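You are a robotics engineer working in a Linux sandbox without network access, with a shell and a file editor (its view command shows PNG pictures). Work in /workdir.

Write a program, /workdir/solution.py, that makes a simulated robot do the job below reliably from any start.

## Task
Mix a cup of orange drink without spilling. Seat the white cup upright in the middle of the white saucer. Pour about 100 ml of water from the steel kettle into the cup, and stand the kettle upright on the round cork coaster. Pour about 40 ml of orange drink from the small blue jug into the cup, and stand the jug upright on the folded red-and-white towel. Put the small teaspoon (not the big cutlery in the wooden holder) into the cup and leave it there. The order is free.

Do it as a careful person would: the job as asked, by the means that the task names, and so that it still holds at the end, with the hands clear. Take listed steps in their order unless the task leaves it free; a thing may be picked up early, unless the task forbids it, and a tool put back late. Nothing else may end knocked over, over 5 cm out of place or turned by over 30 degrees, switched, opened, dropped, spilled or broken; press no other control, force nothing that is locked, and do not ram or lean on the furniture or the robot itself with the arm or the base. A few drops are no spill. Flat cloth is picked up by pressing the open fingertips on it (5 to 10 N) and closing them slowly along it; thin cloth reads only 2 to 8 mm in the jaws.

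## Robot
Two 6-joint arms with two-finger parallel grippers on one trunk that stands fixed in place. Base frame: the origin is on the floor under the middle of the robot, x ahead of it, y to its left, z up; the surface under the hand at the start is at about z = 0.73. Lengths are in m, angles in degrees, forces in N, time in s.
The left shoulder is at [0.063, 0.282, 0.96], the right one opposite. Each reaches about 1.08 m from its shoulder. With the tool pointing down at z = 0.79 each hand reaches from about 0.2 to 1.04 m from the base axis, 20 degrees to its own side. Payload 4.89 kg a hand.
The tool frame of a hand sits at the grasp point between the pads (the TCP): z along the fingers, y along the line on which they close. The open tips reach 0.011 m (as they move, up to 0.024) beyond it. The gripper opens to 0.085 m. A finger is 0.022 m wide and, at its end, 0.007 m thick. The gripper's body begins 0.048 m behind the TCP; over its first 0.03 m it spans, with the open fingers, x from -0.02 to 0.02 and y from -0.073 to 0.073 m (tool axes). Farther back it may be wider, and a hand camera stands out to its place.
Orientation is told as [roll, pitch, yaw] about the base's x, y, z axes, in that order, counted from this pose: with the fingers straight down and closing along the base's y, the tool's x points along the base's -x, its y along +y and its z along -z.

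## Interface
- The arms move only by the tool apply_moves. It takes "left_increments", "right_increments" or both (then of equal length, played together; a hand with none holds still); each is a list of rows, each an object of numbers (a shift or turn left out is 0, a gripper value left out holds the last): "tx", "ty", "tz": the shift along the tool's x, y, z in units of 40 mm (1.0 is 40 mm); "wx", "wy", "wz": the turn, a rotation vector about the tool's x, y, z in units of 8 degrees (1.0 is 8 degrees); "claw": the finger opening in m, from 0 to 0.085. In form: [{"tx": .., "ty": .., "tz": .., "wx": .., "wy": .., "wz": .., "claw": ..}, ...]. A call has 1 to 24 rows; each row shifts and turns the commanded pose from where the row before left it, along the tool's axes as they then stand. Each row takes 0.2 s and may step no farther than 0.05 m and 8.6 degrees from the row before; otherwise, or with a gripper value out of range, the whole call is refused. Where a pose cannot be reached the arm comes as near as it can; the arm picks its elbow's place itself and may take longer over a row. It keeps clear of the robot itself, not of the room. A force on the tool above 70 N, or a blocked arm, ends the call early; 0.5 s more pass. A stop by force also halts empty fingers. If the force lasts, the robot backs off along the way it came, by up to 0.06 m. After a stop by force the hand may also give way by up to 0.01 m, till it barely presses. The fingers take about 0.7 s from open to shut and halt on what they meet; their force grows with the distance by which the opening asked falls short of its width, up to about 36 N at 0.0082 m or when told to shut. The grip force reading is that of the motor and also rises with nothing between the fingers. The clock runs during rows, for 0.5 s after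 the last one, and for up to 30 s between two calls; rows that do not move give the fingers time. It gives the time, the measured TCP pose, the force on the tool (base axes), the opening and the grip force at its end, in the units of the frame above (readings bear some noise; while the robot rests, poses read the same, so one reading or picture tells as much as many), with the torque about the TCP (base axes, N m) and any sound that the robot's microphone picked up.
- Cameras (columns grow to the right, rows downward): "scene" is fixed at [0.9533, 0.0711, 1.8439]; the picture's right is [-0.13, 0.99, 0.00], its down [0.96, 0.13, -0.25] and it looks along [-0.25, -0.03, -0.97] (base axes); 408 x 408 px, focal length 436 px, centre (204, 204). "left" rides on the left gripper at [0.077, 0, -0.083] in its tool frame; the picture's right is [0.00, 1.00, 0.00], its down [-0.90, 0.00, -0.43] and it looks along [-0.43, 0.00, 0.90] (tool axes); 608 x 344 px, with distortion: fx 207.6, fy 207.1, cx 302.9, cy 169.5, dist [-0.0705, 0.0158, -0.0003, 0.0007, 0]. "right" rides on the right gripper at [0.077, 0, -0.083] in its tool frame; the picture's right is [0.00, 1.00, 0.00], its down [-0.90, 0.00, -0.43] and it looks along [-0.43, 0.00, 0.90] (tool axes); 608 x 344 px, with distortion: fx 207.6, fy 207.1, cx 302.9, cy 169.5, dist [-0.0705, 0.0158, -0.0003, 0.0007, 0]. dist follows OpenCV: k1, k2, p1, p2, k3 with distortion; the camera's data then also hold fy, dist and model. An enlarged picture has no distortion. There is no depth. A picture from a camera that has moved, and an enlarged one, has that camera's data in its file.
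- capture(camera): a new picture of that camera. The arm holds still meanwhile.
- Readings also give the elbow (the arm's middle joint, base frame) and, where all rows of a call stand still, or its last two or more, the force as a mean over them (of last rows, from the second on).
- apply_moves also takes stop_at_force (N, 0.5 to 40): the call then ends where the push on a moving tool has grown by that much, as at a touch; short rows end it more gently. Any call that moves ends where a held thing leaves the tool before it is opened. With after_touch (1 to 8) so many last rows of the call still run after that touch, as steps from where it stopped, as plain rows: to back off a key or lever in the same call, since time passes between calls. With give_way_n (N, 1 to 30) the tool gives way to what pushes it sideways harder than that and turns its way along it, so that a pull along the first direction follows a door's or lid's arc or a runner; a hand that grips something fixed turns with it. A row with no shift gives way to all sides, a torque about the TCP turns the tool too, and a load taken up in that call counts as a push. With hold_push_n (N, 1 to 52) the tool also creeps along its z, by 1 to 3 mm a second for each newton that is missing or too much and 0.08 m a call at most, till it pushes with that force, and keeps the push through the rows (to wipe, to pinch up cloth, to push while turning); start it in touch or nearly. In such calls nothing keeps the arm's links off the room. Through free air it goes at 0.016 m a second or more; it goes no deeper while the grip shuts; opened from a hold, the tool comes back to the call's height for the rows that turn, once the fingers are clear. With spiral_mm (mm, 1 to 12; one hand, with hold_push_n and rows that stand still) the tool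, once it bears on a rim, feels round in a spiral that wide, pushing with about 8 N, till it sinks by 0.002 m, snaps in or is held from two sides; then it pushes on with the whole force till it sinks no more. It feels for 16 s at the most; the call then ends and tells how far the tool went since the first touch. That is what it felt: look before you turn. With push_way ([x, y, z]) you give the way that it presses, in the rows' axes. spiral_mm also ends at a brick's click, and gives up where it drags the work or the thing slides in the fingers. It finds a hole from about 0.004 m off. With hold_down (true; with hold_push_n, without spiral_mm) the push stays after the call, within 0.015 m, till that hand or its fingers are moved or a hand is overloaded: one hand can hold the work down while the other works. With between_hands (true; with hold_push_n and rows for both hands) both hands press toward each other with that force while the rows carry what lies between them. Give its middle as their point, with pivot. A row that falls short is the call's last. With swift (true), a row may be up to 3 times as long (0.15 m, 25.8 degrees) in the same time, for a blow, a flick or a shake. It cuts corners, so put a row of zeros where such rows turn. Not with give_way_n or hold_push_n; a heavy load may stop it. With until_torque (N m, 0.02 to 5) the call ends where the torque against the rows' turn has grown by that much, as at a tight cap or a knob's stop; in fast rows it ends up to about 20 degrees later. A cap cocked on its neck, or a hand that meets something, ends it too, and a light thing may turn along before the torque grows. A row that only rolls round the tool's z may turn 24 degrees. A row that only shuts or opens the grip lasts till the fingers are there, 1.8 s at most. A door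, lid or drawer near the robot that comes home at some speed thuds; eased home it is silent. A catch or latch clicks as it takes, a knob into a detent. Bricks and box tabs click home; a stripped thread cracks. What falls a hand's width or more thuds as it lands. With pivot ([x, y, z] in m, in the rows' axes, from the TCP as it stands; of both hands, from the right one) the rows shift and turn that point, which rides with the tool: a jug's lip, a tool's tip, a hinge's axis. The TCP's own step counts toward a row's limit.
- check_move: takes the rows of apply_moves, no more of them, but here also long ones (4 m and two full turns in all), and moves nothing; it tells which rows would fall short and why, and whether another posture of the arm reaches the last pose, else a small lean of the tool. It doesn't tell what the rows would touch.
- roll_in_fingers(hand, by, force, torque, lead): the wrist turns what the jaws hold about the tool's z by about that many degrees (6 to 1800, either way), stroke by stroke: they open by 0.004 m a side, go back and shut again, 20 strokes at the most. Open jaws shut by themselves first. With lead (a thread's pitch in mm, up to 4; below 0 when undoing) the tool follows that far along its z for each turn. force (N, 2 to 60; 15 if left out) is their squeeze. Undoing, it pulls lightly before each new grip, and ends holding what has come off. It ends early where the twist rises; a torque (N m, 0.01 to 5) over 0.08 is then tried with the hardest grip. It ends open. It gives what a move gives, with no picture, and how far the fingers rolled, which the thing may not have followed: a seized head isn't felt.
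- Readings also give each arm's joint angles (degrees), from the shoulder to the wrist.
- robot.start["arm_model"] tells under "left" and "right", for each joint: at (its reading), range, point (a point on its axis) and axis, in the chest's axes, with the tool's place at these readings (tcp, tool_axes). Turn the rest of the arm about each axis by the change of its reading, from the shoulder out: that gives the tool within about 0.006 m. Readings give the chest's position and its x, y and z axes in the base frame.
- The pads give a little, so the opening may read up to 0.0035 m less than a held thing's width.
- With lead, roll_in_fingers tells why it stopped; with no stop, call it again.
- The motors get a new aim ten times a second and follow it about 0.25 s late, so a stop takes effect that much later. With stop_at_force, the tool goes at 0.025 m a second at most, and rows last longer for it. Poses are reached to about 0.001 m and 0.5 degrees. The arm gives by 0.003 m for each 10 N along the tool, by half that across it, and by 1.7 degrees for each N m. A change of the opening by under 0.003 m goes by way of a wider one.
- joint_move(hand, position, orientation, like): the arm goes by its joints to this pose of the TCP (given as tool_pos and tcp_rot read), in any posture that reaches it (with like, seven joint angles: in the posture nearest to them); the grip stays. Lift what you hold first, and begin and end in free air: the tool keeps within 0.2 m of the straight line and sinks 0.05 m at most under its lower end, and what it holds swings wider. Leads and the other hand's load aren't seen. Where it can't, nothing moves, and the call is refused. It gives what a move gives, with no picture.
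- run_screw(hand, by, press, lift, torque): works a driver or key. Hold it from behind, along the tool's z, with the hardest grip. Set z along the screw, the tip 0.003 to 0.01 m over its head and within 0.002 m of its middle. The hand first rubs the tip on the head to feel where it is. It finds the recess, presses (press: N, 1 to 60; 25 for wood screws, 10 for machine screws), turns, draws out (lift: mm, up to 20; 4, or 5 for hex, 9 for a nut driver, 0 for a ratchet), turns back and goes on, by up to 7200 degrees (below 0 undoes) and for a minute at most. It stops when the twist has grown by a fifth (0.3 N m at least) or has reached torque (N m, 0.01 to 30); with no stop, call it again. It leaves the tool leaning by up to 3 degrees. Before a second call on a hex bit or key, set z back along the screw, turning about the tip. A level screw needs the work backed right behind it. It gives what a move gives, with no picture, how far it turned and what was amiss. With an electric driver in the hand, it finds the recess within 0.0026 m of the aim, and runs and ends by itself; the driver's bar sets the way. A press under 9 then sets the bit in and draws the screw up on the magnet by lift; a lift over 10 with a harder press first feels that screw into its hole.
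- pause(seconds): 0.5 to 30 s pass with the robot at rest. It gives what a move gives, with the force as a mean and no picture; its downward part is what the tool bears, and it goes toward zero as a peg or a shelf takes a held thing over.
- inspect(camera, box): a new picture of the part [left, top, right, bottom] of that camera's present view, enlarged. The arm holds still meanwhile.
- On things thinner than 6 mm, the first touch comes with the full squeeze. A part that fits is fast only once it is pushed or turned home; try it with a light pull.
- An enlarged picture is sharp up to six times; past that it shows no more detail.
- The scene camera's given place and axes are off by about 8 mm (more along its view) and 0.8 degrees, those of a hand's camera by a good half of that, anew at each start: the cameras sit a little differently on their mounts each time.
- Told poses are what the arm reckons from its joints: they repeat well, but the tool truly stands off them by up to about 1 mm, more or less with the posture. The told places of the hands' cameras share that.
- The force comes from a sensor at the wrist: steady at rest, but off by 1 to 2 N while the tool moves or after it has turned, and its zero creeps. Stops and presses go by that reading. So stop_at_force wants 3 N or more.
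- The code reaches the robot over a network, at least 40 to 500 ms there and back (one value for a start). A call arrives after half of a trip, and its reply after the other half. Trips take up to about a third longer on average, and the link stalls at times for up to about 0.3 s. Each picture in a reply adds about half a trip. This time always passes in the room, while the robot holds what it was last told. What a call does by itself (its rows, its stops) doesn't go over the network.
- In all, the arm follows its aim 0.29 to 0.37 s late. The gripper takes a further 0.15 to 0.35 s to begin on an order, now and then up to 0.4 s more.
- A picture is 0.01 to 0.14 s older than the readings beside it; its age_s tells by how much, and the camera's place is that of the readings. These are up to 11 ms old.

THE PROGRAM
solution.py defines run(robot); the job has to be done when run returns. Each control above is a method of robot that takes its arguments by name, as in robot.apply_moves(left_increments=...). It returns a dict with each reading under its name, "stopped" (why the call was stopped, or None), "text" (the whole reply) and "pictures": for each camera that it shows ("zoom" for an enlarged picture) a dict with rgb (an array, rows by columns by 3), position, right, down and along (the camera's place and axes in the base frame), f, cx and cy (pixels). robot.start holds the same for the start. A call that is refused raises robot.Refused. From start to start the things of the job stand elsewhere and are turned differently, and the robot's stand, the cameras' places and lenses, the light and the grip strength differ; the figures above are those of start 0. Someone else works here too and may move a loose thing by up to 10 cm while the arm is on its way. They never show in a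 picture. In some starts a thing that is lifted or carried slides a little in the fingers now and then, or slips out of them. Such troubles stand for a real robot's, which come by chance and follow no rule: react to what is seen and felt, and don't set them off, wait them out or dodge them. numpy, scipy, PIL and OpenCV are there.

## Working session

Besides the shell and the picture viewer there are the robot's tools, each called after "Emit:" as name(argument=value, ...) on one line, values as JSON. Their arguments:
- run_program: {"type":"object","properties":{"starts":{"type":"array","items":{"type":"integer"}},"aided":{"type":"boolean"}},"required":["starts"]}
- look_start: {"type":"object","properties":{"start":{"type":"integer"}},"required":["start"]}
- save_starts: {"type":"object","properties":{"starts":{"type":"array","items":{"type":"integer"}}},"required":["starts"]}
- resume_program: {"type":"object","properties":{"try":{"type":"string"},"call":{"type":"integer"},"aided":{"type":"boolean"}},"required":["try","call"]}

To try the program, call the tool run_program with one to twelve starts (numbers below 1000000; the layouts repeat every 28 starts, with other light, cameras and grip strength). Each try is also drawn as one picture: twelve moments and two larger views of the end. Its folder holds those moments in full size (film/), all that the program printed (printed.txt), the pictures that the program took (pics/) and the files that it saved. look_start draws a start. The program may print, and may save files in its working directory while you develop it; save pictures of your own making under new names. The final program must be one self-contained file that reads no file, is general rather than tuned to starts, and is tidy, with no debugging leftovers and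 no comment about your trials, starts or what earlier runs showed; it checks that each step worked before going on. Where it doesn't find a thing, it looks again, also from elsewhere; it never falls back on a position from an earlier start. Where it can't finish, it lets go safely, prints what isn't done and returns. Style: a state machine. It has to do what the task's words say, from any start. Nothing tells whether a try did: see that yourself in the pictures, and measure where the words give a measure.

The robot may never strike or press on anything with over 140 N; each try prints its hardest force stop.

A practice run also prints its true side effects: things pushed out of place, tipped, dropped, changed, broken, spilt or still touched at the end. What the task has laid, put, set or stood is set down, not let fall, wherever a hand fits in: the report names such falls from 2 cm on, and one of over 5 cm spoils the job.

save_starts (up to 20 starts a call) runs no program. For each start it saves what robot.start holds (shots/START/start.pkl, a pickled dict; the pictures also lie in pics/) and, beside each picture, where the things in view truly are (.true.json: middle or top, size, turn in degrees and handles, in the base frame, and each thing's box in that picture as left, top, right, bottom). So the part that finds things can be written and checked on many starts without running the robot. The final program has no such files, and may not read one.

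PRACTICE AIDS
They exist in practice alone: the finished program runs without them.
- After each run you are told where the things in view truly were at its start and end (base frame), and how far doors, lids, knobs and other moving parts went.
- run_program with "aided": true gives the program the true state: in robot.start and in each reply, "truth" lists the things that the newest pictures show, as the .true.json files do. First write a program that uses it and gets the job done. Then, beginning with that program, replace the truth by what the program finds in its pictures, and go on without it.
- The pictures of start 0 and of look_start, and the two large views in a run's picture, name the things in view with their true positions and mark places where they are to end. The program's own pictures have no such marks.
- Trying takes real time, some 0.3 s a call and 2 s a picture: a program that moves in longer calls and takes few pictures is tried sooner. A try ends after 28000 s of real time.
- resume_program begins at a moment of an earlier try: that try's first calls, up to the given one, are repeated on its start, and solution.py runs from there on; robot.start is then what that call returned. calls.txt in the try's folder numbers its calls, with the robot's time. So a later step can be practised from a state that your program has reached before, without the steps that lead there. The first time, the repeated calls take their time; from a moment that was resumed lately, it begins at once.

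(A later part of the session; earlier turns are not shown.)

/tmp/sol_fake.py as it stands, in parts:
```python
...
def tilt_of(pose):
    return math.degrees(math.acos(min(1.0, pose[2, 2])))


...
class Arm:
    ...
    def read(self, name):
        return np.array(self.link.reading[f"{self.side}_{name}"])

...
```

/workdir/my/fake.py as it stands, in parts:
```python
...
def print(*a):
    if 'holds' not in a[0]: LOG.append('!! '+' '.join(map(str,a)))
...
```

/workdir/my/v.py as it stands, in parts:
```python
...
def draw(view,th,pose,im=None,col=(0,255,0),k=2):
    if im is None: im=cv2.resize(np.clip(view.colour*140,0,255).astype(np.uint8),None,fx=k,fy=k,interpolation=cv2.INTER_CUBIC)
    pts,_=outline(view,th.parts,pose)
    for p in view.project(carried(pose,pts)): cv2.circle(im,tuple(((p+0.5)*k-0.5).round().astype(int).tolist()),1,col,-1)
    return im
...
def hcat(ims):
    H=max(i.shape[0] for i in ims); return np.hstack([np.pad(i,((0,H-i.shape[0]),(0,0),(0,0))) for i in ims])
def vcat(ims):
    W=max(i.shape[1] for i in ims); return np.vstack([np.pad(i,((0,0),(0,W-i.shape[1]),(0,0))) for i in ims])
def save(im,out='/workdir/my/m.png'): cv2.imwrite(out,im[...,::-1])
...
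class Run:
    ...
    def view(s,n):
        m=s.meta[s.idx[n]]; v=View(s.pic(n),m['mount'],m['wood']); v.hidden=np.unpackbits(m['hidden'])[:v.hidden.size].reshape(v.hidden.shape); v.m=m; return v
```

```bash
cd /workdir; cat src/80_hands* src/90_job*
```

```text
# ---------------------------------------------------------------- handling

RUN_ON = 1.2        # seconds from a picture of the level till a stream that is cut off has ended


class Hands:
    """Takes, carries, sets down and pours."""

    def __init__(self, link, room, eyes, planner):
        self.link, self.room, self.eyes, self.planner = link, room, eyes, planner
        self.engaged = None         # the hold whose fingers are at its thing
        self.origin = None          # where that thing stood
        self.misses = 0             # looks in a row that did not show the vessel in the hand

    def take(self, hold):
        """Close a hand on a thing, which stays where it stands."""
        arm, thing, grasp = hold
        self.room.go_home(self.room.partner(arm))
        if grasp.flipped:
            self.room.go_home(arm)
            arm.switch_wrist()
        arm.grip(grasp.opening)
        self.room.travel(arm, grasp.approach(thing.pose)[0])
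        if not self.eyes.glance(thing, arm):
            raise Trouble(f"the {thing.name} has gone from in front of the hand")
        self.engaged, self.origin = hold, thing.pose
        goal = grasp.approach(thing.pose)[1]
        if arm.follow(line(arm.pose, backed(goal, grasp.standoff - 0.01), goal), SLOW, touch=7):
            raise Trouble(f"the fingers met something on the way to the {thing.name}")
        arm.grip(0)
        if not thing.widths[0] < arm.opening < thing.widths[1]:
            raise Trouble(f"the fingers missed the {thing.name}")
        arm.keep(hold, grasp.sag)
        return arm

    def carry(self, arm, poses, pace=CAREFUL):
        """Take what an arm holds through these poses; the other arm gives way if it must."""
        other = self.room.partner(arm)
        if arm.hold.angles(poses) is None:
            raise Trouble(f"the {arm.side} arm cannot carry the {arm.hold.thing.name} that way")
        if ball_gaps(arm.hold.swept(poses), other.bulk_now()).min() < 0.025:
            self.room.go_home(other)
        arm.follow(poses @ arm.hold.grasp.pose, pace)

    def lower(self, arm, goal, beyond=0.012):
        """Bring what an arm holds down to a goal, or as far as it can go; tell whether it touched."""
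        _, thing, grasp = arm.hold
        if thing.place[2] > goal[2, 3] + 0.03:
            if arm.move(raised(goal, 0.02) @ grasp.pose, SLOW, touch=thing.press):
                return True
        return arm.move(raised(goal, -beyond) @ grasp.pose, CREEP, touch=thing.press)

    def let_go(self):
        """Open the engaged hand and draw it back the way it came."""
        (arm, _, grasp), self.engaged = self.engaged, None
        arm.forget()
        arm.grip(grasp.opening)
        arm.move(backed(arm.pose, grasp.standoff), SLOW)
        if arm.flipped:
            self.room.go_home(arm)

    def set_down(self, arm, goal):
        if not self.lower(arm, goal):
            raise Trouble(f"the {arm.hold.thing.name} finds nothing to stand on")
        arm.hold.thing.pose = goal
        self.let_go()

    def set_on_support(self, arm):
        """Carry a thing over its support, see with the other hand that this is still there, and set it down."""
        thing, watcher = arm.hold.thing, self.room.partner(arm)
        support = thing.support
        for _ in range(4):
            way = first(self.planner.ways_onto(arm.hold, thing.pose), f"no way onto the {support.name}")
            worth, post = self.planner.landing_post(arm.hold, way)
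            self.carry(arm, way)
            if worth <= 0:
                break
            self.room.travel(watcher, post)
            before = support.pose
            if not self.eyes.spot(support, self.eyes.snap(watcher, support.place, 0.17)):
                raise Trouble(f"the {support.name} is not where it was")
            if flat_distance(before, support.pose) < 0.012:
                support.pose = between(before, support.pose, 0.5)[0]
                break
        else:
            raise Trouble(f"the {support.name} does not stay in one place")
        goal = standing(thing.goal, yaw_of(way[-1]))
        self.carry(arm, line(thing.pose, raised(goal, 0.8 * thing.lift)))
        if worth > 0 and not isinstance(thing, Cup) and self.eyes.track(arm):
            self.carry(arm, line(thing.pose, raised(goal, 0.025)), SLOW)
        self.set_down(arm, goal)

    def put_back(self, arm):
        """Set what an arm holds down where it came from."""
        thing = arm.hold.thing
        if apart(thing.pose, self.origin)[0] < 0.006:
            self.let_go()
            return
        way = self.room.carry_way(arm.hold, thing.pose, raised(self.origin, 0.8 * thing.lift), (thing.support,))
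        if way is None:
            raise Trouble(f"no way back for the {thing.name}")
        self.carry(arm, way)
        self.set_down(arm, self.origin)

    def pour(self, arm, volume):
        """Pour from what an arm holds till the cup has that volume; the other hand watches."""
        vessel, cup, watcher = arm.hold.thing, self.planner.cup, self.room.partner(arm)
        azimuth, way, post = first(self.planner.pours(arm.hold, vessel.pose), f"no way to pour the {vessel.name}")
        self.room.travel(watcher, post)
        self.eyes.find_rim(cup, watcher)
        self.carry(arm, way)
        stages, self.misses = np.linspace(vessel.pouring.first, vessel.pouring.dry, 3), 0
        try:
            for tilt in stages[1:]:
                self.watch(arm)
                arm.follow(self.planner.tilted(vessel, azimuth, tilt_of(vessel.pose), tilt) @ arm.hold.grasp.pose, SLOW)
            self.watch(arm)
            self.eyes.find_rim(cup, watcher)
            return self.dose(arm, azimuth, volume)
        finally:
            for tilt in stages[::-1]:
                if arm.hold and tilt < tilt_of(vessel.pose):
                    poses = self.planner.tilted(vessel, azimuth, tilt_of(vessel.pose), tilt)
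                    arm.follow(raised(poses, 0.012) @ arm.hold.grasp.pose, SLOW)
                    self.eyes.track(arm)

    def watch(self, arm):
        self.misses = 0 if self.eyes.track(arm) else self.misses + 1
        if self.misses > 3:
            raise Trouble(f"the {arm.hold.thing.name} is not seen in the hand")

    def tip(self, arm, azimuth, angle, pace=SLOW):
        """Tilt the vessel on by an angle, its lip staying over the cup."""
        _, vessel, grasp = arm.hold
        arm.follow(np.array([self.planner.over_cup(vessel, turn(heading(azimuth + 90), part) @ vessel.pose)
                             for part in np.linspace(0, angle, 2 + int(abs(angle) / 3))]) @ grasp.pose, pace)

    def level(self, arm, known):
        """The millilitres in the cup once they have come to rest."""
        for _ in range(3):
            self.link.call("pause", seconds=2.0)
            level = self.eyes.gauge(self.planner.cup, self.room.partner(arm), known)
            if level is not None:
                return level
        raise Trouble("the level in the cup cannot be seen")

    def dose(self, arm, azimuth, volume):
        """Let the vessel run, cut the stream off, and top up if it falls short. Gives what the cup has."""
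        vessel = arm.hold.thing
        level, flowing = self.level(arm, 0.0), vessel.pouring.flowing
        for _ in range(4):
            if level > 0.96 * volume - 2.5:
                break
            level = self.let_run(arm, azimuth, level, volume, flowing)
            flowing = tilt_of(vessel.pose)
            self.tip(arm, azimuth, -8, CAREFUL)
            level = self.level(arm, level)
        return level

    def let_run(self, arm, azimuth, level, volume, flowing):
        """Tilt on in steps, led by the rising level, till it is time to cut the stream off."""
        vessel, pouring = arm.hold.thing, arm.hold.thing.pouring
        rate, then = 0.0, self.link.time
        while tilt_of(vessel.pose) < pouring.last:
            ease = max(0.1, 1 - rate / pouring.top_rate) * min(1.0, 2.0 - 1.6 * level / volume)
            haste = 0.35 * max(0.0, flowing - 3 - tilt_of(vessel.pose))
            self.tip(arm, azimuth, min(5.0, pouring.step * max(ease, 0.05) + haste))
            self.watch(arm)
            seen = self.eyes.gauge(self.planner.cup, self.room.partner(arm), level)
            if seen is None:
                break
            lapse, then = self.link.time - then, self.link.time
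            rate, level = max(0.0, (seen - level) / lapse), seen
            wait = (volume - level) / max(rate, 0.1) - RUN_ON
            if wait < lapse:
                time.sleep(max(0.0, wait))
                break
        return level


# ---------------------------------------------------------------- the job

ATTEMPTS = 5


class Job:
    """The state machine. Each state is a method that returns the next one; Trouble leads to recover."""

    def __init__(self, robot):
        self.cup, self.jug, self.kettle = Cup(Saucer()), Jug(Towel()), Kettle(Coaster())
        self.spoon, self.holder = Spoon(), Holder()
        self.link = Link(robot)
        self.room = Room([Arm(self.link, "left"), Arm(self.link, "right")],
                         [self.cup, self.jug, self.kettle, self.spoon, self.holder,
                          self.cup.support, self.jug.support, self.kettle.support])
        self.eyes = Eyes(self.link, self.room)
        self.planner = Planner(self.room, self.cup)
        self.hands = Hands(self.link, self.room, self.eyes, self.planner)
        self.steps = {      # state: (what it does, the step that it needs)
            self.calibrate: ("calibrate the cameras", None),
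            self.seat_cup: ("seat the cup on the saucer", self.calibrate),
            self.pour_drink: ("pour the orange drink", self.seat_cup),
            self.park_jug: ("stand the jug on the towel", self.calibrate),
            self.pour_water: ("pour the water", self.pour_drink),
            self.park_kettle: ("stand the kettle on the coaster", self.calibrate),
            self.add_spoon: ("put the teaspoon into the cup", self.seat_cup)}
        self.done = set()
        self.attempts = Counter()
        self.drink = 0.0

    def run(self):
        state = self.survey
        while state:
            try:
                state = state()
            except Trouble as trouble:
                print(f"{state.__name__}: {trouble}")
                self.attempts[state] += 1
                state = self.recover if self.attempts[self.recover] < ATTEMPTS else self.give_up
        for step, (words, _) in self.steps.items():
            if step not in self.done:
                print(f"Not done: {words}")

    # States that steer

    def survey(self):
        covered = [thing for step, thing in ((self.park_kettle, self.kettle.support), (self.add_spoon, self.spoon))
                   if step in self.done]
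        missing = self.eyes.survey([thing for thing in self.room.things if thing not in covered])
        unknown = [thing.name for thing in missing if thing.pose is None and thing is not self.holder]
        if unknown:
            raise Trouble("not found: " + ", ".join(unknown))
        self.room.floor = TABLE
        return self.choose

    def choose(self):
        for step, (_, needs) in self.steps.items():
            if step not in self.done and needs in (None, *self.done) and self.attempts[step] < ATTEMPTS:
                return step
        return self.verify if self.attempts[self.verify] < ATTEMPTS else self.finish

    def verify(self):
        """Look once more whether each thing still stands where it was put."""
        for step, thing in ((self.seat_cup, self.cup), (self.park_kettle, self.kettle), (self.park_jug, self.jug)):
            if step in self.done and not self.stands(thing):
                self.done.remove(step)
                raise Trouble(f"the {thing.name} is off the {thing.support.name}")
        return self.finish

    def recover(self):
        """Free the hands, then look at the table anew."""
        if self.hands.engaged:
            arm = self.hands.engaged.arm
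            if arm.hold:
                arm.grip(0)
                self.hands.put_back(arm)
            else:
                self.hands.let_go()
        for arm in self.room.arms:
            self.room.go_home(arm)
        return self.survey if self.attempts[self.survey] < ATTEMPTS else None

    def give_up(self):
        """Set down what is held, right where it is, and let go."""
        with suppress(Trouble):
            arm = self.hands.engaged.arm if self.hands.engaged else None
            if arm and arm.hold:
                self.hands.lower(arm, standing((*arm.hold.thing.place[:2], TABLE), yaw_of(arm.hold.thing.pose)))
        with suppress(Trouble):
            if self.hands.engaged:
                self.hands.let_go()
        return None

    def finish(self):
        for arm in self.room.arms:
            self.room.go_home(arm)
        return None

    # States that do the steps

    def calibrate(self):
        for arm in self.room.arms:
            self.eyes.calibrate(arm, self.cup.support)
        self.done.add(self.calibrate)
        return self.choose

    def seat_cup(self):
        self.stand(self.cup)
        self.done.add(self.seat_cup)
        return self.choose

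    def pour_drink(self):
        self.eyes.locate(self.jug)
        arm = self.take(self.jug, self.planner.pouring_holds)
        self.drink = self.hands.pour(arm, DRINK_ML)
        print(f"The cup holds {self.drink:.0f} ml of drink.")
        if self.drink < 0.8 * DRINK_ML:
            raise Trouble("too little drink came out")
        self.done.add(self.pour_drink)
        return self.choose

    def park_jug(self):
        self.stand(self.jug)
        self.done.add(self.park_jug)
        return self.choose

    def pour_water(self):
        self.eyes.locate(self.kettle)
        arm = self.take(self.kettle, self.planner.pouring_holds)
        water = self.hands.pour(arm, self.drink + WATER_ML) - self.drink
        print(f"The cup holds {water:.0f} ml of water.")
        if water < 0.85 * WATER_ML:
            raise Trouble("too little water came out")
        self.done.add(self.pour_water)
        return self.choose

    def park_kettle(self):
        self.stand(self.kettle)
        self.done.add(self.park_kettle)
        return self.choose

    def add_spoon(self):
        before = self.eyes.locate(self.cup)
        self.eyes.locate(self.spoon)
        arm = self.take(self.spoon, self.planner.spoon_holds)
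        way, rest = first(self.planner.spoon_ways(arm.hold, self.spoon.pose), "no way into the cup")
        self.hands.carry(arm, way)
        self.hands.lower(arm, rest, beyond=0)
        self.hands.let_go()
        if not handle_shows(before, self.eyes.locate(self.cup), self.cup.pose):
            raise Trouble("the teaspoon is not seen in the cup")
        self.done.add(self.add_spoon)
        return self.choose

    # What the steps share

    def stands(self, thing):
        """Look whether a thing stands in the middle of its support."""
        self.eyes.spot(thing.support, self.eyes.locate(thing))
        return flat_distance(thing.pose, thing.support.pose) < thing.leeway

    def stand(self, thing):
        """Stand a thing on its support, and see that it stands there."""
        for _ in range(4):
            if thing.held:
                arm = self.hands.engaged.arm
                if next(self.planner.ways_onto(arm.hold, thing.pose), None) is None:
                    self.hands.put_back(arm)
                else:
                    self.hands.set_on_support(arm)
            if self.stands(thing):
                return
            self.take(thing, self.planner.placing_holds)
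        raise Trouble(f"the {thing.name} does not get onto the {thing.support.name}")

    def take(self, thing, holds):
        """Take a thing by the best of these holds; if none reaches it, first turn it on the spot."""
        for _ in range(5):
            for hold in holds(thing):
                return self.hands.take(hold)
            spin = first(self.planner.useful_spins(thing, holds), f"no hold reaches the {thing.name}")
            pinch, angle = first(self.planner.turns(thing, spin), f"no pinch can turn the {thing.name}")
            self.hands.carry(self.hands.take(pinch), on_the_spot(thing.pose, angle), SLOW)
            self.hands.let_go()
            self.eyes.locate(thing)
        raise Trouble(f"the {thing.name} does not turn")


def run(robot):
    Job(robot).run()
```

```bash
cd /workdir; cat my/dev.py my/v.py my/lg.sh my/build.sh my/ed.py; cat my/fake.py; cat my/all.sh; ls runs | tail -20
```

```text
# ---- development wrapper
import builtins, pickle, time as _time, traceback
_log = open("log.txt", "w", buffering=1); _S = dict(n=0, truth={}, link=None, views=[], job=None)
np.set_printoptions(precision=3, suppress=True, linewidth=200)
def log(*a): builtins.print(f"{_S['link'].time if _S['link'] else 0:6.1f} #{_S['n']}", *a, file=_log)
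def print(*a): builtins.print(*a); log("PRINT", *a)
_TN = {'cup': ('cup', (0.015, 0, 0.032)), 'saucer': ('saucer', (0, 0, 0.005)), 'coaster': ('coaster', (0, 0, 0.003)), 'towel': ('folded tea towel', (0, 0, 0.008)),
       'jug': ('milk jug', (0.0198, 0, 0.05)), 'kettle': ('electric kettle', (0.0365, 0, 0.1015)), 'teaspoon': ('teaspoon', (0, 0, 0.007))}
def _true(th):
    tr = _S['truth']
    if th.name not in _TN or _TN[th.name][0] not in tr: return None
    n, o = _TN[th.name]; t = tr[n]; c = np.array(t.get('centre', t.get('top')))
    R = turn(Z, t['yaw']) @ turn(Y, -t.get('tilt', 0) * (-1 if th.name == 'teaspoon' else 1))
    if th.name == 'kettle' and 'kettle lid' in tr and t.get('tilt', 0) > 0:
        y = unit(np.array(tr['kettle lid']['axis'])); x = np.array(t['handles'][0]) - c; x = unit(x - y * (x @ y)); x = turn(y, 7.3)[:3, :3] @ x
        R = pose_of((0, 0, 0), np.column_stack([x, y, np.cross(x, y)]))
    return pose_of(c) @ R @ pose_of(-np.array(o))
def _err(th):
    P = _true(th)
    if th.pose is None: return f"{th.name} none"
    s = f"{th.name} {th.place} y{wrap(yaw_of(th.pose)):.0f} t{tilt_of(th.pose):.1f}"
    if P is None: return s
    p = th.lip if hasattr(th, 'lip') and th.held else np.zeros(3)
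    s += f" err{((carried(th.pose, p) - carried(P, p)) * 1000).round().astype(int)}"
    if len(th.yaws) > 20: s += f" dy{wrap(yaw_of(th.pose) - yaw_of(P)):.1f} true_t{tilt_of(P):.1f}"
    return s
_call = Link.call
def call(self, control, **a):
    if _time.time() - _S['t0'] > _S.get('limit', 3300): raise RuntimeError('real time limit')
    _S['link'] = self; _S['n'] += 1; r = _call(self, control, **a)
    for t in r.get('truth') or []: _S['truth'][t['name']] = t
    if r.get('stopped'): log('STOP', r['stopped'], [r[s + '_ft_force'] for s in ('left', 'right')])
    if r.get('sound'): log('SOUND', r['sound'])
    return r
Link.call = call
def _wrap(cls, name, after=None, before=None):
    f = getattr(cls, name)
    def g(self, *a, **k):
        if before: log(name, before(self, *a, **k))
        r = f(self, *a, **k)
        if after: log(name, after(self, r, *a, **k))
        return r
    g.__name__ = name; setattr(cls, name, g)
_snap = Eyes.snap
def snap(self, arm, target, half):
    v = _snap(self, arm, target, half)
    _S['views'].append(dict(n=_S['n'], side=arm.side, mount=self.mount_errors[arm.side], wood=self.wood[arm.side], hidden=np.packbits(v.hidden), target=target,
                            poses={t.name: (t.pose, t.held) for t in self.room.things}, true={t.name: _true(t) for t in self.room.things},
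                            grasps={a.side: a.hold.grasp.pose for a in self.room.arms if a.hold}, tools={a.side: a.pose for a in self.room.arms}, time=self.link.time))
    return v
Eyes.snap = snap
_fit, _rim, _search = fit, fit_rim, search
def fit(*a, **k): r = _fit(*a, **k); _S['share'] = round(r[2], 2); return r
def fit_rim(*a, **k): r = _rim(*a, **k); _S['share'] = f"rim{r[1]:.2f}"; return r
def search(*a, **k): r = _search(*a, **k); _S['score'] = round(r[0], 2); return r
_wrap(Eyes, 'survey', lambda s, r, th: f"wall {s.room.wall:.3f} missing {[t.name for t in r]}\n    " + '\n    '.join(_err(t) for t in th))
_wrap(Eyes, 'calibrate', lambda s, r, arm, sa: f"{arm.side} {_S['share']} {s.mount_errors[arm.side][:3, 3] * 1000} {_err(sa)}")
_wrap(Eyes, 'spot', lambda s, r, th, v: f"{r} {_S['score']} {_S['share']} {_err(th)}")
_wrap(Eyes, 'glance', lambda s, r, th, arm: f"{r} {_S['share']} {_err(th)}")
_wrap(Eyes, 'track', lambda s, r, arm: f"{r} {_S['share']} {_err(arm.hold.thing)} w{arm.opening}")
_wrap(Eyes, 'find_rim', lambda s, r, cup, arm: f"{_S['share']} {_err(cup)}")
_wrap(Eyes, 'gauge', lambda s, r, cup, arm, k: f"{r if r is None else round(r, 1)} ml {_S['share']}")
_wrap(Hands, 'take', lambda s, r, h: f"{h.arm.side} w{h.arm.opening} F{h.arm.read('ft_force')} z{h.grasp.pose[:3, 2]} {_err(h.thing)}")
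_wrap(Hands, 'lower', lambda s, r, arm, goal, **k: f"touch {r} dz {(arm.hold.thing.place - goal[:3, 3]) * 1000} F{arm.read('ft_force')} w{arm.opening} {_err(arm.hold.thing)}")
_wrap(Hands, 'tip', before=lambda s, arm, az, angle, *a: f"{angle:.1f}")
_wrap(Hands, 'dose', before=lambda s, arm, az, v: f"az {az} eye {((s.room.partner(arm).pose @ CAMERA_MOUNT)[:3, 3] - s.planner.cup.place)}")
for _n in 'survey verify recover give_up finish calibrate seat_cup pour_drink park_jug pour_water park_kettle add_spoon'.split():
    _wrap(Job, _n, before=lambda s: f"======== real {_time.time() - _S['t0']:.0f}")
def run(robot):
    _S['t0'] = _time.time()
    for t in robot.start.get('truth') or []: _S['truth'][t['name']] = t
    try:
        Job(robot).run()
    except Exception:
        log(traceback.format_exc()); raise
    finally:
        pickle.dump(_S['views'], open('views.pkl', 'wb'))
import sys,pickle,glob,time
for f in ('10_head','20_things','30_sight'): exec(open(f'/workdir/src/{f}.py').read())
cup,saucer,coaster,towel,jug,kettle,spoon=Cup(),Saucer(),Coaster(),Towel(),Jug(),Kettle(),Spoon()
TN={'cup':('cup',0.015),'saucer':('saucer',0),'coaster':('coaster',0),'towel':('folded tea towel',0),'jug':('milk jug',0.0198),'kettle':('electric kettle',0.0365),'teaspoon':('teaspoon',0)}
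def true_pose(tr,th):
    n,o=TN[th.name]; t=tr[n]; c=np.array(t.get('centre',t.get('top')))-o*heading(t['yaw']); c[2]=TABLE
    return standing(c,t['yaw'])
def draw(view,th,pose,im=None,col=(0,255,0),k=2):
    if im is None: im=cv2.resize(np.clip(view.colour*140,0,255).astype(np.uint8),None,fx=k,fy=k,interpolation=cv2.INTER_CUBIC)
    pts,_=outline(view,th.parts,pose)
    for p in view.project(carried(pose,pts)): cv2.circle(im,tuple(((p+0.5)*k-0.5).round().astype(int).tolist()),1,col,-1)
    return im
def crop(view,im,point,half,k=2,size=400):
    p=(view.project(point)+0.5)*k; h=half*view.scale(point)*k; s=size/(2*h)
    return cv2.warpAffine(im,np.array([[s,0,size/2-s*p[0]],[0,s,size/2-s*p[1]]]),(size,size))
def sheet(ims,cols,out='/workdir/my/m.png'):
    ims=list(ims)
    while len(ims)%cols: ims.append(ims[0]*0)
    cv2.imwrite(out,np.vstack([np.hstack(ims[i:i+cols]) for i in range(0,len(ims),cols)])[...,::-1])
def calib(d,side,keys=None):
    wood=wood_colour([v['pic'] for n,v in d['views'].items() if n.startswith('survey_'+side)][0])
    vs=[View(v['pic'],np.eye(4),wood) for n,v in d['views'].items() if n.startswith('cal_'+side)]
    P=true_pose(d['truth'],saucer)
    p,m,s=fit(saucer,vs,P,(0.02,0.02,0,0,0,0),ON_MOUNT,spans=(0.015,0.008,0.004,0.002))
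    return wood,m,p,s,len(vs)
np.set_printoptions(precision=2,suppress=True,linewidth=150)
def rectify(view,pose,e1,e2,r1,r2,res=0.00025,grid=0.01,origin=(0,0,0),gain=140,gamma=1.0):
    a=np.arange(r1[0],r1[1],res); b=np.arange(r2[1],r2[0],-res); A,B=np.meshgrid(a,b)
    P=carried(pose,(np.array(origin)+A[...,None]*e1+B[...,None]*e2).reshape(-1,3)).reshape(*A.shape,3)
    im=np.clip(cv2.remap(view.colour,view.project(P).astype(np.float32),None,cv2.INTER_LINEAR)**gamma*gain,0,255).astype(np.uint8); ov=im.copy()
    for g in np.arange(math.ceil(r1[0]/grid),r1[1]/grid):
        x=int(round((g*grid-r1[0])/res)); cv2.line(ov,(x,0),(x,len(b)),(0,255,0),1); cv2.putText(im,str(int(g*grid*1000)),(x+2,12),0,0.35,(255,255,0),1)
    for g in np.arange(math.ceil(r2[0]/grid),r2[1]/grid):
        y=int(round((r2[1]-g*grid)/res)); cv2.line(ov,(0,y),(len(a),y),(0,255,0),1); cv2.putText(im,str(int(g*grid*1000)),(2,y-2),0,0.35,(255,255,0),1)
    return cv2.addWeighted(im,0.75,ov,0.25,0)
def hcat(ims):
    H=max(i.shape[0] for i in ims); return np.hstack([np.pad(i,((0,H-i.shape[0]),(0,0),(0,0))) for i in ims])
def vcat(ims):
    W=max(i.shape[1] for i in ims); return np.vstack([np.pad(i,((0,0),(0,W-i.shape[1]),(0,0))) for i in ims])
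def save(im,out='/workdir/my/m.png'): cv2.imwrite(out,im[...,::-1])
def load(f):
    d=pickle.load(open(f,'rb')); C={s:calib(d,s) for s in ('left','right')}
    return d,{n:View(v['pic'],C[v['side']][1],C[v['side']][0]) for n,v in d['views'].items()}
import json,os
class Run:
    def __init__(s,d):
        s.d=d if d.startswith('runs') else 'runs/'+d; s.meta=pickle.load(open(s.d+'/views.pkl','rb')); s.files=sorted(glob.glob(s.d+'/pics/*zoom*.png'))
        s.idx={m['n']:i for i,m in enumerate(s.meta)}
    def pic(s,n):
        f=s.files[s.idx[n]]; p=json.load(open(f[:-4]+'.json')); p['rgb']=cv2.imread(f)[...,::-1]; return p
    def view(s,n):
        m=s.meta[s.idx[n]]; v=View(s.pic(n),m['mount'],m['wood']); v.hidden=np.unpackbits(m['hidden'])[:v.hidden.size].reshape(v.hidden.shape); v.m=m; return v
# usage: lg.sh run from to  (call numbers)
awk -v a=$2 -v b=$3 '{ if (match($0,/#[0-9]+/)) n=substr($0,RSTART+1,RLENGTH-1)+0; if (n>=a && n<=b) print }' runs/$1/log.txt | sed 's/the force on the tool changed by as much as was asked.*\[\[/touch [[/' | cut -c1-${4:-170}
cd /workdir; if [ "$1" = final ]; then cat src/*.py > solution.py; else cat src/*.py my/dev.py $1 > solution.py; fi; python -c "import ast;ast.parse(open('solution.py').read())"; wc -l solution.py
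def sub(f,a,b,cnt=1):
    f=_f(f); s=open(f).read(); assert a in s,(f,a); open(f,'w').write(s.replace(a,b,cnt))
def cut(f,a,b,new):
    f=_f(f); s=open(f).read(); i=s.index(a); j=s.index(b,i) if b else len(s); open(f,'w').write(s[:i]+new+s[j:])
def add(f,new): open(_f(f),'a').write(new)
def _f(f):
    import glob
    return glob.glob(f'/workdir/src/{f}_*.py')[0] if isinstance(f,int) else '/workdir/'+f
"""Offline kinematic dry run of the job with true poses."""
import sys,pickle,glob,time,json,os
src=''.join(open(f).read() for f in sorted(glob.glob('/workdir/src/*.py')))
open('/tmp/sol_fake.py','w').write(src)
exec(compile(src,'/tmp/sol_fake.py','exec'))
TN={'cup':('cup',0.015),'saucer':('saucer',0),'coaster':('coaster',0),'towel':('folded tea towel',0),'jug':('milk jug',0.0198),'kettle':('electric kettle',0.0365),'teaspoon':('teaspoon',0)}
def layout(n):
    tr={}
    for f in glob.glob(f'/workdir/shots/{n}/pics/*.true.json'):
        for t in json.load(open(f))['things']: tr[t['name']]=t
    out={}
    for k,(nm,o) in TN.items():
        if nm not in tr: return None
        t=tr[nm]; c=np.array(t.get('centre',t.get('top')))-o*heading(t['yaw']); c[2]=TABLE; out[k]=standing(c,t['yaw'])
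    return out
class FakeRobot:
    Refused=KeyError
    def __init__(s,n): s.start=pickle.load(open(f'/workdir/shots/{n}/start.pkl','rb'))
    def pause(s,**k): return {}
def setq(arm,q):
    r=arm.link.reading; P=arm.frames(q[None])[4][0]
    r[arm.side+'_joint angles']=np.insert(q,2,0); r[arm.side+'_tool_pos']=P[:3,3]
    r[arm.side+'_tcp_rot']=Rotation.from_matrix(P[:3,:3]@TOOL_DOWN).as_euler('xyz',degrees=True)
LOG=[]; W={}; time.sleep=lambda s:None
def follow(arm,path,pace=FAST,touch=None):
    lim=arm.limits.copy(); arm.limits=lim+[-3,3]
    q=arm.solve(path,arm.flipped); arm.limits=lim
    if q is None: raise Trouble('FAKE unreachable')
    d,a=apart(path[:-1],path[1:]); arm.link.reading['time_s']+=0.2*np.maximum(d/(min(pace[0],0.005) if touch else pace[0]),a/pace[1]).sum()+1.3
    hit=False
    if touch and arm.hold and pace is CREEP and not isinstance(arm.hold.thing,Spoon): q=arm.solve(raised(path[-1],0.012)[None],arm.flipped); hit=True
    setq(arm,q[-1])
    if arm.hold:
        th=arm.hold.thing; th.pose=arm.pose@np.linalg.inv(arm.hold.grasp.pose); W['true'][th.name]=th.pose
        if hasattr(th,'lip'): W['tilt'][th.name]=max(W['tilt'].get(th.name,0),tilt_of(th.pose))
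    return hit
def grip(arm,o):
    e=W['job'].hands.engaged
    arm.link.reading[arm.side+'_grip_width']=o if o>0 else np.mean(e.thing.widths)
def switch(arm): setq(arm,arm.solve((arm.home if arm.flipped else arm.flipped_home)[None],not arm.flipped)[0])
Arm.follow,Arm.grip,Arm.switch_wrist=follow,grip,switch
def snap(s,arm,t,h): W['pics']+=1; s.link.reading['time_s']+=0.8
Eyes.snap=snap
Eyes.match=lambda s,th,v,lo,hi:(W['true'][th.name],1.0)
far_edge=lambda v: W['wall']
def fit(th,v,p,*a,**k): return W['true'][th.name],np.eye(4),1.0
def handle_shows(a,b,p): return True
def fit_rim(v,p,s): return W['true']['cup'],1.0
def liquid_volume(v,p,l): return max(0,W['tilt'].get('jug',0)-58)*4.5+max(0,W['tilt'].get('kettle',0)-64)*25
_take=Hands.take
def take(s,h):
    g=h.grasp.pose; LOG.append(f"{h.thing.name} {h.arm.side[0]}"+(f" y{wrap(yaw_of(h.thing.pose)):.0f} "+','.join(f'{v*10:.0f}' for v in g[:3,2]) if h.thing.name in('kettle','jug') else '')); return _take(s,h)
Hands.take=take
_dose=Hands.dose
def dose(s,arm,az,v):
    w=s.room.partner(arm); e=(w.pose@CAMERA_MOUNT)[:3,3]-s.planner.cup.place
    LOG.append(f"az{wrap(az):.0f} eye{wrap(bearing(e)-az):.0f}/{math.degrees(math.acos(unit(e)[2])):.0f}/{e[2]:.2f}"); return _dose(s,arm,az,v)
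Hands.dose=dose
_lp=Planner.landing_post
def lp(s,h,w):
    p=_lp(s,h,w)
    if p[0]<=0: LOG.append('NOPOST')
    return p
Planner.landing_post=lp
import builtins
def print(*a):
    if 'holds' not in a[0]: LOG.append('!! '+' '.join(map(str,a)))
def dry(n,true=None,wall=None):
    true=dict(true or layout(n)); wall=wall or WALLS[n%28][0]
    true.setdefault('cutlery holder',standing((wall-0.055,WALLS[n%28][1],TABLE),0))
    LOG.clear(); W.update(true=true,tilt={},pics=0,wall=wall)
    W['job']=j=Job(FakeRobot(n)); t=time.time(); j.run()
    return f"{n}: cpu {time.time()-t:.0f} sim {j.link.time:.0f} pics {W['pics']} | "+'; '.join(f'{k}'+(f' x{len(list(g))}' if k[0]=='!' else '') for k,g in itertools.groupby(l for l in LOG if 'Not done' not in l))+(' FAIL' if any('Not done' in l for l in LOG) else '')
WALLS=pickle.load(open('/workdir/my/walls.pkl','rb')) if os.path.exists('/workdir/my/walls.pkl') else None
if __name__=='__main__':
    for n in map(int,sys.argv[1:]): builtins.print(dry(n),flush=True)
export OMP_NUM_THREADS=1 OPENBLAS_NUM_THREADS=1
(timeout 560 python my/fake.py $(seq 0 13) > /tmp/a.txt 2>&1 & timeout 560 python my/fake.py $(seq 14 27) > /tmp/b.txt 2>&1; wait); cat /tmp/a.txt /tmp/b.txt | cut -c1-330
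014_start12
014_start20
014_start26
014_start3
014_start36
014_start5
015_start20
016_start0
016_start27
016_start5
017_start0
017_start1
017_start10
017_start12
017_start15
017_start2
017_start22
017_start4
017_start5
017_start6
```

```bash
cd /workdir; bash my/lg.sh 017_start10 0 140 200; cat runs/017_start10/printed.txt | head -40; ls runs/017_start10 runs/017_start10/film
```

```text
   0.0 #0 survey ======== real 0
  53.1 #22 survey wall 1.100 missing ['cutlery holder']
    cup [0.675 0.349 0.73 ] y-103 t0.0 err[ 3 -2  0] dy-1.1 true_t0.0
    jug [ 0.618 -0.021  0.73 ] y-131 t0.0 err[ 1 -8  0] dy-0.4 true_t0.0
    kettle [ 1.015 -0.155  0.73 ] y89 t0.0 err[  0 -10   1] dy-0.1 true_t0.0
    teaspoon [0.649 0.144 0.73 ] y74 t0.0 err[  0 -14   0] dy0.8 true_t0.0
    cutlery holder none
    saucer [0.8   0.025 0.73 ] y-5 t0.0 err[ -1 -11   0]
    towel [ 0.469 -0.316  0.73 ] y81 t0.0 err[3 5 0]
    coaster [ 0.74 -0.18  0.73] y-14 t0.0 err[ 4 -1  0]
  53.1 #22 calibrate ======== real 160
  96.3 #31 calibrate left 1.0 [ 2.753  1.333 -9.374] saucer [0.802 0.036 0.73 ] y-0 t0.0 err[ 1  0 -6]
 118.6 #41 calibrate right 1.0 [0.518 1.897 4.98 ] saucer [0.801 0.035 0.73 ] y-3 t0.0 err[ 0 -1 -6]
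 118.6 #41 seat_cup ======== real 287
 127.8 #44 spot True 0.75 1.0 cup [0.673 0.351 0.73 ] y-102 t0.0 err[1 0 0] dy0.1 true_t0.0
 127.8 #44 spot False 0.29 1.0 saucer [0.801 0.035 0.73 ] y-3 t0.0 err[ 0 -1 -6]
 134.8 #47 glance True rim0.82 cup [0.672 0.35  0.73 ] y-102 t0.0 err[0 0 0] dy0.1 true_t0.0
 140.1 #49 take left w0.006 F[-0.2  0.6  1. ] z[-0.06  -0.103 -0.993] cup [0.672 0.35  0.73 ] y-102 t0.0 err[-2  2  0] dy-0.9 true_t0.0
 149.1 #52 spot True 0.74 0.97 saucer [ 0.832 -0.057  0.73 ] y-0 t0.0 err[ 0 -1 -6]
 173.7 #58 spot True 0.49 0.91 saucer [ 0.931 -0.013  0.73 ] y-1 t0.0 err[ 2  0 -6]
 179.8 #61 spot False 0.14 0.12 saucer [ 0.931 -0.013  0.73 ] y-1 t0.0 err[-96 -34  -6]
 179.8 #61 PRINT seat_cup: the saucer is not where it was
 179.8 #61 recover ======== real 471
 195.6 #66 STOP stopped in row 3 (left hand): touch [[-0.4, -0.4, -2.4], [2.6, 1.6, 1.2]]
 195.6 #66 lower touch True dz [ 0.587 -0.227 30.5  ] F[-0.4 -0.4 -2.4] w0.0053 cup [0.673 0.35  0.761] y-102 t0.1 err[ 1 -2 31] dy-2.8 true_t7.0
 208.6 #70 survey ======== real 548
 261.5 #91 survey wall 1.100 missing ['saucer']
    cup [0.676 0.359 0.73 ] y-103 t0.0 err[1 1 0] dy0.1 true_t0.0
    jug [ 0.617 -0.013  0.73 ] y-132 t0.0 err[0 0 0] dy-0.6 true_t0.0
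    kettle [ 1.02  -0.145  0.73 ] y88 t0.0 err[3 0 1] dy-0.3 true_t0.0
    teaspoon [0.651 0.158 0.73 ] y71 t0.0 err[2 0 0] dy-1.7 true_t0.0
    cutlery holder [1.047 0.132 0.73 ] y84 t0.0
    saucer [1.028 0.021 0.73 ] y0 t0.0 err[1 0 0]
    towel [ 0.47  -0.322  0.73 ] y82 t0.0 err[ 4 -1  0]
    coaster [ 0.736 -0.179  0.73 ] y0 t0.0 err[0 0 0]
 261.5 #91 seat_cup ======== real 710
 294.4 #94 spot True 0.73 1.0 cup [0.677 0.358 0.73 ] y-103 t0.0 err[1 1 0] dy0.2 true_t0.0
 294.4 #94 spot False -0.0 0.0 saucer [1.028 0.021 0.73 ] y0 t0.0 err[1 0 0]
 294.4 #94 PRINT seat_cup: no hold reaches the cup
 294.4 #94 recover ======== real 784
 322.1 #95 survey ======== real 820
 371.7 #116 survey wall 1.097 missing ['cutlery holder', 'saucer']
    cup [0.676 0.359 0.73 ] y-103 t0.0 err[1 1 0] dy0.1 true_t0.0
    jug [ 0.617 -0.014  0.73 ] y-132 t0.0 err[ 0 -1  0] dy-0.5 true_t0.0
    kettle [ 1.021 -0.146  0.73 ] y88 t0.0 err[ 3 -1  1] dy0.1 true_t0.0
    teaspoon [0.65  0.156 0.73 ] y75 t0.0 err[ 1 -2  0] dy1.5 true_t0.0
    cutlery holder [1.047 0.132 0.73 ] y84 t0.0
    saucer [1.028 0.021 0.73 ] y0 t0.0 err[1 0 0]
    towel [ 0.469 -0.321  0.73 ] y82 t0.0 err[3 0 0]
    coaster [ 0.736 -0.18   0.73 ] y0 t0.0 err[ 0 -1  0]
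 371.7 #116 seat_cup ======== real 956
 406.4 #119 spot True 0.74 1.0 cup [0.676 0.358 0.73 ] y-103 t0.0 err[1 0 0] dy0.1 true_t0.0
 406.4 #119 spot False -0.0 0.0 saucer [1.028 0.021 0.73 ] y0 t0.0 err[1 0 0]
 406.4 #119 PRINT seat_cup: no hold reaches the cup
 406.4 #119 recover ======== real 1014
 424.4 #120 survey ======== real 1033
seat_cup: the saucer is not where it was
seat_cup: no hold reaches the cup
seat_cup: no hold reaches the cup
seat_cup: no hold reaches the cup
seat_cup: no hold reaches the cup
park_jug: the towel is not where it was
park_jug: the towel is not where it was
park_kettle: no pinch can turn the kettle
park_kettle: no pinch can turn the kettle
park_kettle: no pinch can turn the kettle
park_kettle: no pinch can turn the kettle
park_kettle: no pinch can turn the kettle
Not done: seat the cup on the saucer
Not done: pour the orange drink
Not done: pour the water
Not done: stand the kettle on the coaster
Not done: put the teaspoon into the cup
runs/017_start10:
calls.txt
film
film.png
log.txt
pics
printed.txt
solution.py
views.pkl

runs/017_start10/film:
00_0s.png
01_33s.png
02_101s.png
03_135s.png
04_196s.png
05_258s.png
06_424s.png
07_565s.png
08_807s.png
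09_1000s.png
10_1362s.png
11_1462s.png
```

```bash
cd /workdir; sed -n 36,75p runs/017_start10/calls.txt | cut -c1-220; ls runs/017_start10/pics | head -40
```

```text
36 111.7 s apply_moves
37 111.8 s inspect
38 116.3 s apply_moves
39 116.5 s inspect
40 118.6 s apply_moves
41 118.8 s inspect
42 124.3 s apply_moves
43 127.8 s apply_moves
44 127.9 s inspect
45 130.2 s apply_moves
46 134.8 s apply_moves
47 134.9 s inspect
48 138.4 s apply_moves
49 140.1 s apply_moves
50 144.8 s apply_moves
51 149.1 s apply_moves
52 149.2 s inspect
53 154.0 s apply_moves
54 159.2 s apply_moves
55 164.5 s apply_moves
56 169.7 s apply_moves
57 173.7 s apply_moves
58 173.9 s inspect
59 177.6 s apply_moves
60 179.8 s apply_moves
61 179.9 s inspect
62 181.1 s apply_moves
63 185.6 s apply_moves
64 190.0 s apply_moves
65 194.4 s apply_moves
66 195.6 s apply_moves
67 197.1 s apply_moves
68 199.9 s apply_moves
69 204.8 s apply_moves
70 208.6 s apply_moves
71 211.6 s apply_moves
72 211.8 s inspect
73 214.2 s apply_moves
74 214.4 s inspect
75 218.1 s apply_moves
000_left.json
000_left.png
000_right.json
000_right.png
000_scene.json
000_scene.png
004_zoom.json
004_zoom.png
006_zoom.json
006_zoom.png
010_zoom.json
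010_zoom.png
013_zoom.json
013_zoom.png
017_zoom.json
017_zoom.png
019_zoom.json
019_zoom.png
022_zoom.json
022_zoom.png
026_zoom.json
026_zoom.png
028_zoom.json
028_zoom.png
033_zoom.json
033_zoom.png
035_zoom.json
035_zoom.png
038_zoom.json
038_zoom.png
040_zoom.json
040_zoom.png
046_zoom.json
046_zoom.png
048_zoom.json
048_zoom.png
051_zoom.json
051_zoom.png
053_zoom.json
053_zoom.png
```

```bash
cd /workdir; ls runs/017_start10/pics | sed -n 40,70p; cat > /tmp/a.py <<'E'
exec(open('/workdir/my/v.py').read())
r=Run('017_start10')
ims=[]
for n in (47,52,58,61):
    v=r.view(n); m=v.m
    P,held=m['poses']['cup']; T=m['true']['cup']
    print(n,m['side'],P[:3,3],T[:3,3],tilt_of(T), m['true']['saucer'][:3,3])
    im=draw(v,cup,P); im=draw(v,cup,T,im,(255,0,0))
    ims.append(cv2.resize(im,(600,int(600*im.shape[0]/im.shape[1]))))
save(vcat([hcat(ims[:2]),hcat(ims[2:])]))
E
python /tmp/a.py
```

```text
053_zoom.png
057_zoom.json
057_zoom.png
061_zoom.json
061_zoom.png
067_zoom.json
067_zoom.png
076_zoom.json
076_zoom.png
079_zoom.json
079_zoom.png
093_zoom.json
093_zoom.png
095_zoom.json
095_zoom.png
099_zoom.json
099_zoom.png
101_zoom.json
101_zoom.png
105_zoom.json
105_zoom.png
107_zoom.json
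107_zoom.png
109_zoom.json
109_zoom.png
113_zoom.json
113_zoom.png
115_zoom.json
115_zoom.png
119_zoom.json
119_zoom.png
47 left [0.67 0.35 0.73] [0.67 0.35 0.73] 0.0 [0.8  0.04 0.74]
52 right [0.8  0.04 0.77] [0.8  0.04 0.74] 6.000000000000087 [ 0.83 -0.06  0.74]
58 right [ 0.83 -0.06  0.77] [ 0.83 -0.06  0.73] 8.999999999999984 [ 0.93 -0.01  0.74]
61 right [ 0.93 -0.01  0.77] [ 0.93 -0.01  0.73] 9.000000000000025 [1.03 0.02 0.74]
```

View /workdir/my/m.png

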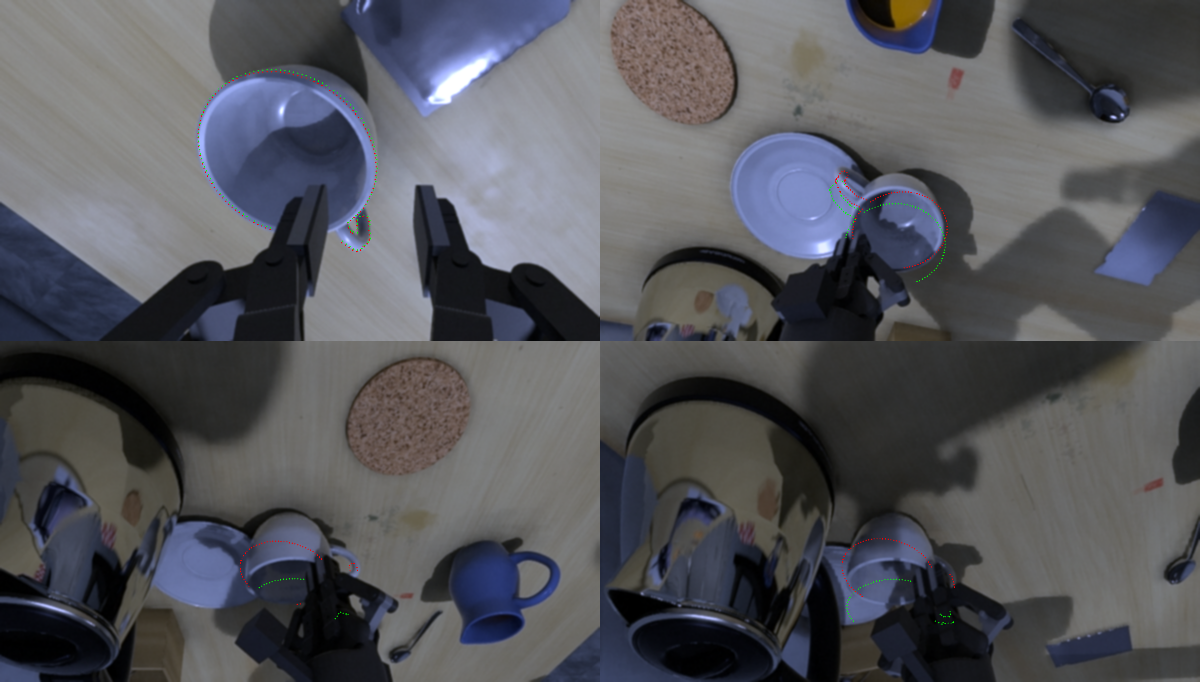

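```bash
cd /workdir; bash my/lg.sh 017_start4 55 100 220; echo; bash my/lg.sh 017_start1 0 400 260 | grep -v '^    ' | tail -42 | head -30
```

```text
 164.5 #56 STOP stopped in row 17 (left hand): touch [[0.2, 0.0, -1.7], [-3.5, -3.8, 1.0]]
 164.5 #56 lower touch True dz [0.201 0.048 0.646] F[ 0.2  0.  -1.7] w0.0061 cup [0.788 0.18  0.736] y-175 t0.2 err[-1  1  0] dy-0.6 true_t0.0
 181.3 #62 spot True 0.74 rim0.91 cup [0.789 0.178 0.735] y-175 t0.0 err[ 0 -1  0] dy-0.7 true_t0.0
 181.3 #62 spot True 0.56 0.99 saucer [0.788 0.178 0.73 ] y0 t0.0 err[ 0  0 -6]
 181.3 #62 pour_drink ======== real 469
 185.7 #64 spot True 0.86 0.85 jug [0.49  0.003 0.73 ] y-151 t0.0 err[-1  0  0] dy0.8 true_t0.0
 198.9 #67 glance True 0.65 jug [0.49  0.004 0.73 ] y-151 t0.0 err[-1  1  0] dy0.8 true_t0.0
 206.1 #69 take left w0.0699 F[-0.1  0.8  2. ] z[-0.305 -0.    -0.952] jug [0.49  0.004 0.73 ] y-151 t0.0 err[-1 -1  0] dy0.8 true_t0.0
 216.2 #71 find_rim rim0.96 cup [0.788 0.181 0.735] y-175 t0.0 err[-1  3  0] dy-0.7 true_t0.0
 219.7 #72 STOP stopped in row 12 (left hand): the held thing left the tool; the commanded pose is now the measured one [[0.0, 0.6, -1.2], [-3.1, -2.8, 2.7]]
 219.7 #72 PRINT pour_drink: the jug slipped out of the left hand
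 219.7 #72 recover ======== real 571
 234.7 #76 survey ======== real 644
 286.5 #97 survey wall 1.097 missing ['jug']
    cup [0.787 0.182 0.735] y-175 t0.0 err[-2  4  0] dy-0.7 true_t0.0
    jug [0.634 0.078 0.774] y-146 t13.2 err[166  99  29] dy62.2 true_t96.0
    kettle [ 0.979 -0.178  0.73 ] y91 t0.0 err[3 2 1] dy0.0 true_t0.0
    teaspoon [0.458 0.358 0.73 ] y64 t0.0 err[2 4 0] dy2.6 true_t0.0
    cutlery holder [0.996 0.21  0.73 ] y87 t0.0
    saucer [0.788 0.179 0.73 ] y-0 t0.0 err[0 1 0]
    towel [ 0.546 -0.302  0.73 ] y53 t0.0 err[1 3 0]
    coaster [ 0.752 -0.157  0.73 ] y8 t0.0 err[0 0 0]
 286.5 #97 pour_drink ======== real 838
 324.1 #100 spot False 0.69 0.28 jug [0.634 0.078 0.774] y-146 t13.2 err[166  99  29] dy62.2 true_t96.0

 180.1 #77 tip 2.3
 181.9 #79 track True 0.87 jug [0.607 0.219 0.812] y-168 t59.2 err[ 0 -2  0] dy-1.9 true_t59.0 w0.07
 181.9 #80 gauge 8.6 ml rim0.87
 181.9 #80 tip 1.4
 183.5 #82 track True 0.87 jug [0.607 0.219 0.813] y-168 t60.7 err[-1 -2  0] dy-2.1 true_t60.0 w0.07
 183.5 #83 gauge 15.4 ml rim0.88
 183.5 #83 tip 1.5
 185.1 #85 track True 0.87 jug [0.606 0.219 0.814] y-168 t61.9 err[ 0 -2  1] dy-2.2 true_t62.0 w0.07
 185.1 #86 gauge 16.6 ml rim0.88
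 185.1 #86 tip 2.2
 186.8 #88 track True 0.84 jug [0.606 0.22  0.816] y-169 t63.8 err[ 1 -3  1] dy-3.5 true_t64.0 w0.07
 186.8 #89 gauge 24.9 ml rim0.83
 186.8 #89 tip 1.4
 188.5 #91 track True 0.88 jug [0.606 0.22  0.815] y-169 t65.5 err[ 1 -3  2] dy-3.7 true_t66.0 w0.07
 188.5 #92 gauge 35.9 ml rim0.80
 188.5 #92 tip -8.0
 192.8 #95 gauge 38.8 ml rim0.88
 195.5 #97 track True 0.81 jug [0.614 0.22  0.817] y-168 t45.8 err[ 0 -1  2] dy-1.5 true_t46.0 w0.07
 198.1 #99 track True 0.82 jug [0.614 0.22  0.799] y-168 t32.1 err[-1 -2  0] dy-0.9 true_t32.0 w0.07
 201.0 #101 track True 0.88 jug [0.61  0.219 0.782] y-168 t18.2 err[ 0 -1  0] dy-0.5 true_t18.0 w0.07
 201.0 #101 PRINT The cup holds 39 ml of drink.
 201.0 #101 park_jug ======== real 780
 214.7 #105 spot True 0.48 0.48 towel [ 0.464 -0.213  0.73 ] y-1 t0.0 err[-2 -6  0]
 216.1 #107 track True 0.68 jug [ 0.459 -0.217  0.775] y-167 t6.4 err[ 2 -1 -4] dy-0.3 true_t0.0 w0.07
 221.7 #109 STOP stopped in row 15 (left hand): touch [[1.4, -0.1, -2.7], [-0.3, -0.9, -0.8]]
 221.7 #109 lower touch True dz [-0.114  0.422  3.56 ] F[ 1.4 -0.1 -2.7] w0.07 jug [ 0.467 -0.215  0.75 ] y-168 t0.3 err[-8 -4  9] dy-0.8 true_t6.0
 227.1 #112 PRINT park_jug: the left arm did not get through: it fell short
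 227.1 #112 recover ======== real 853
 228.0 #113 PRINT recover: the left arm did not get through: it fell short
 228.0 #113 recover ======== real 855
```

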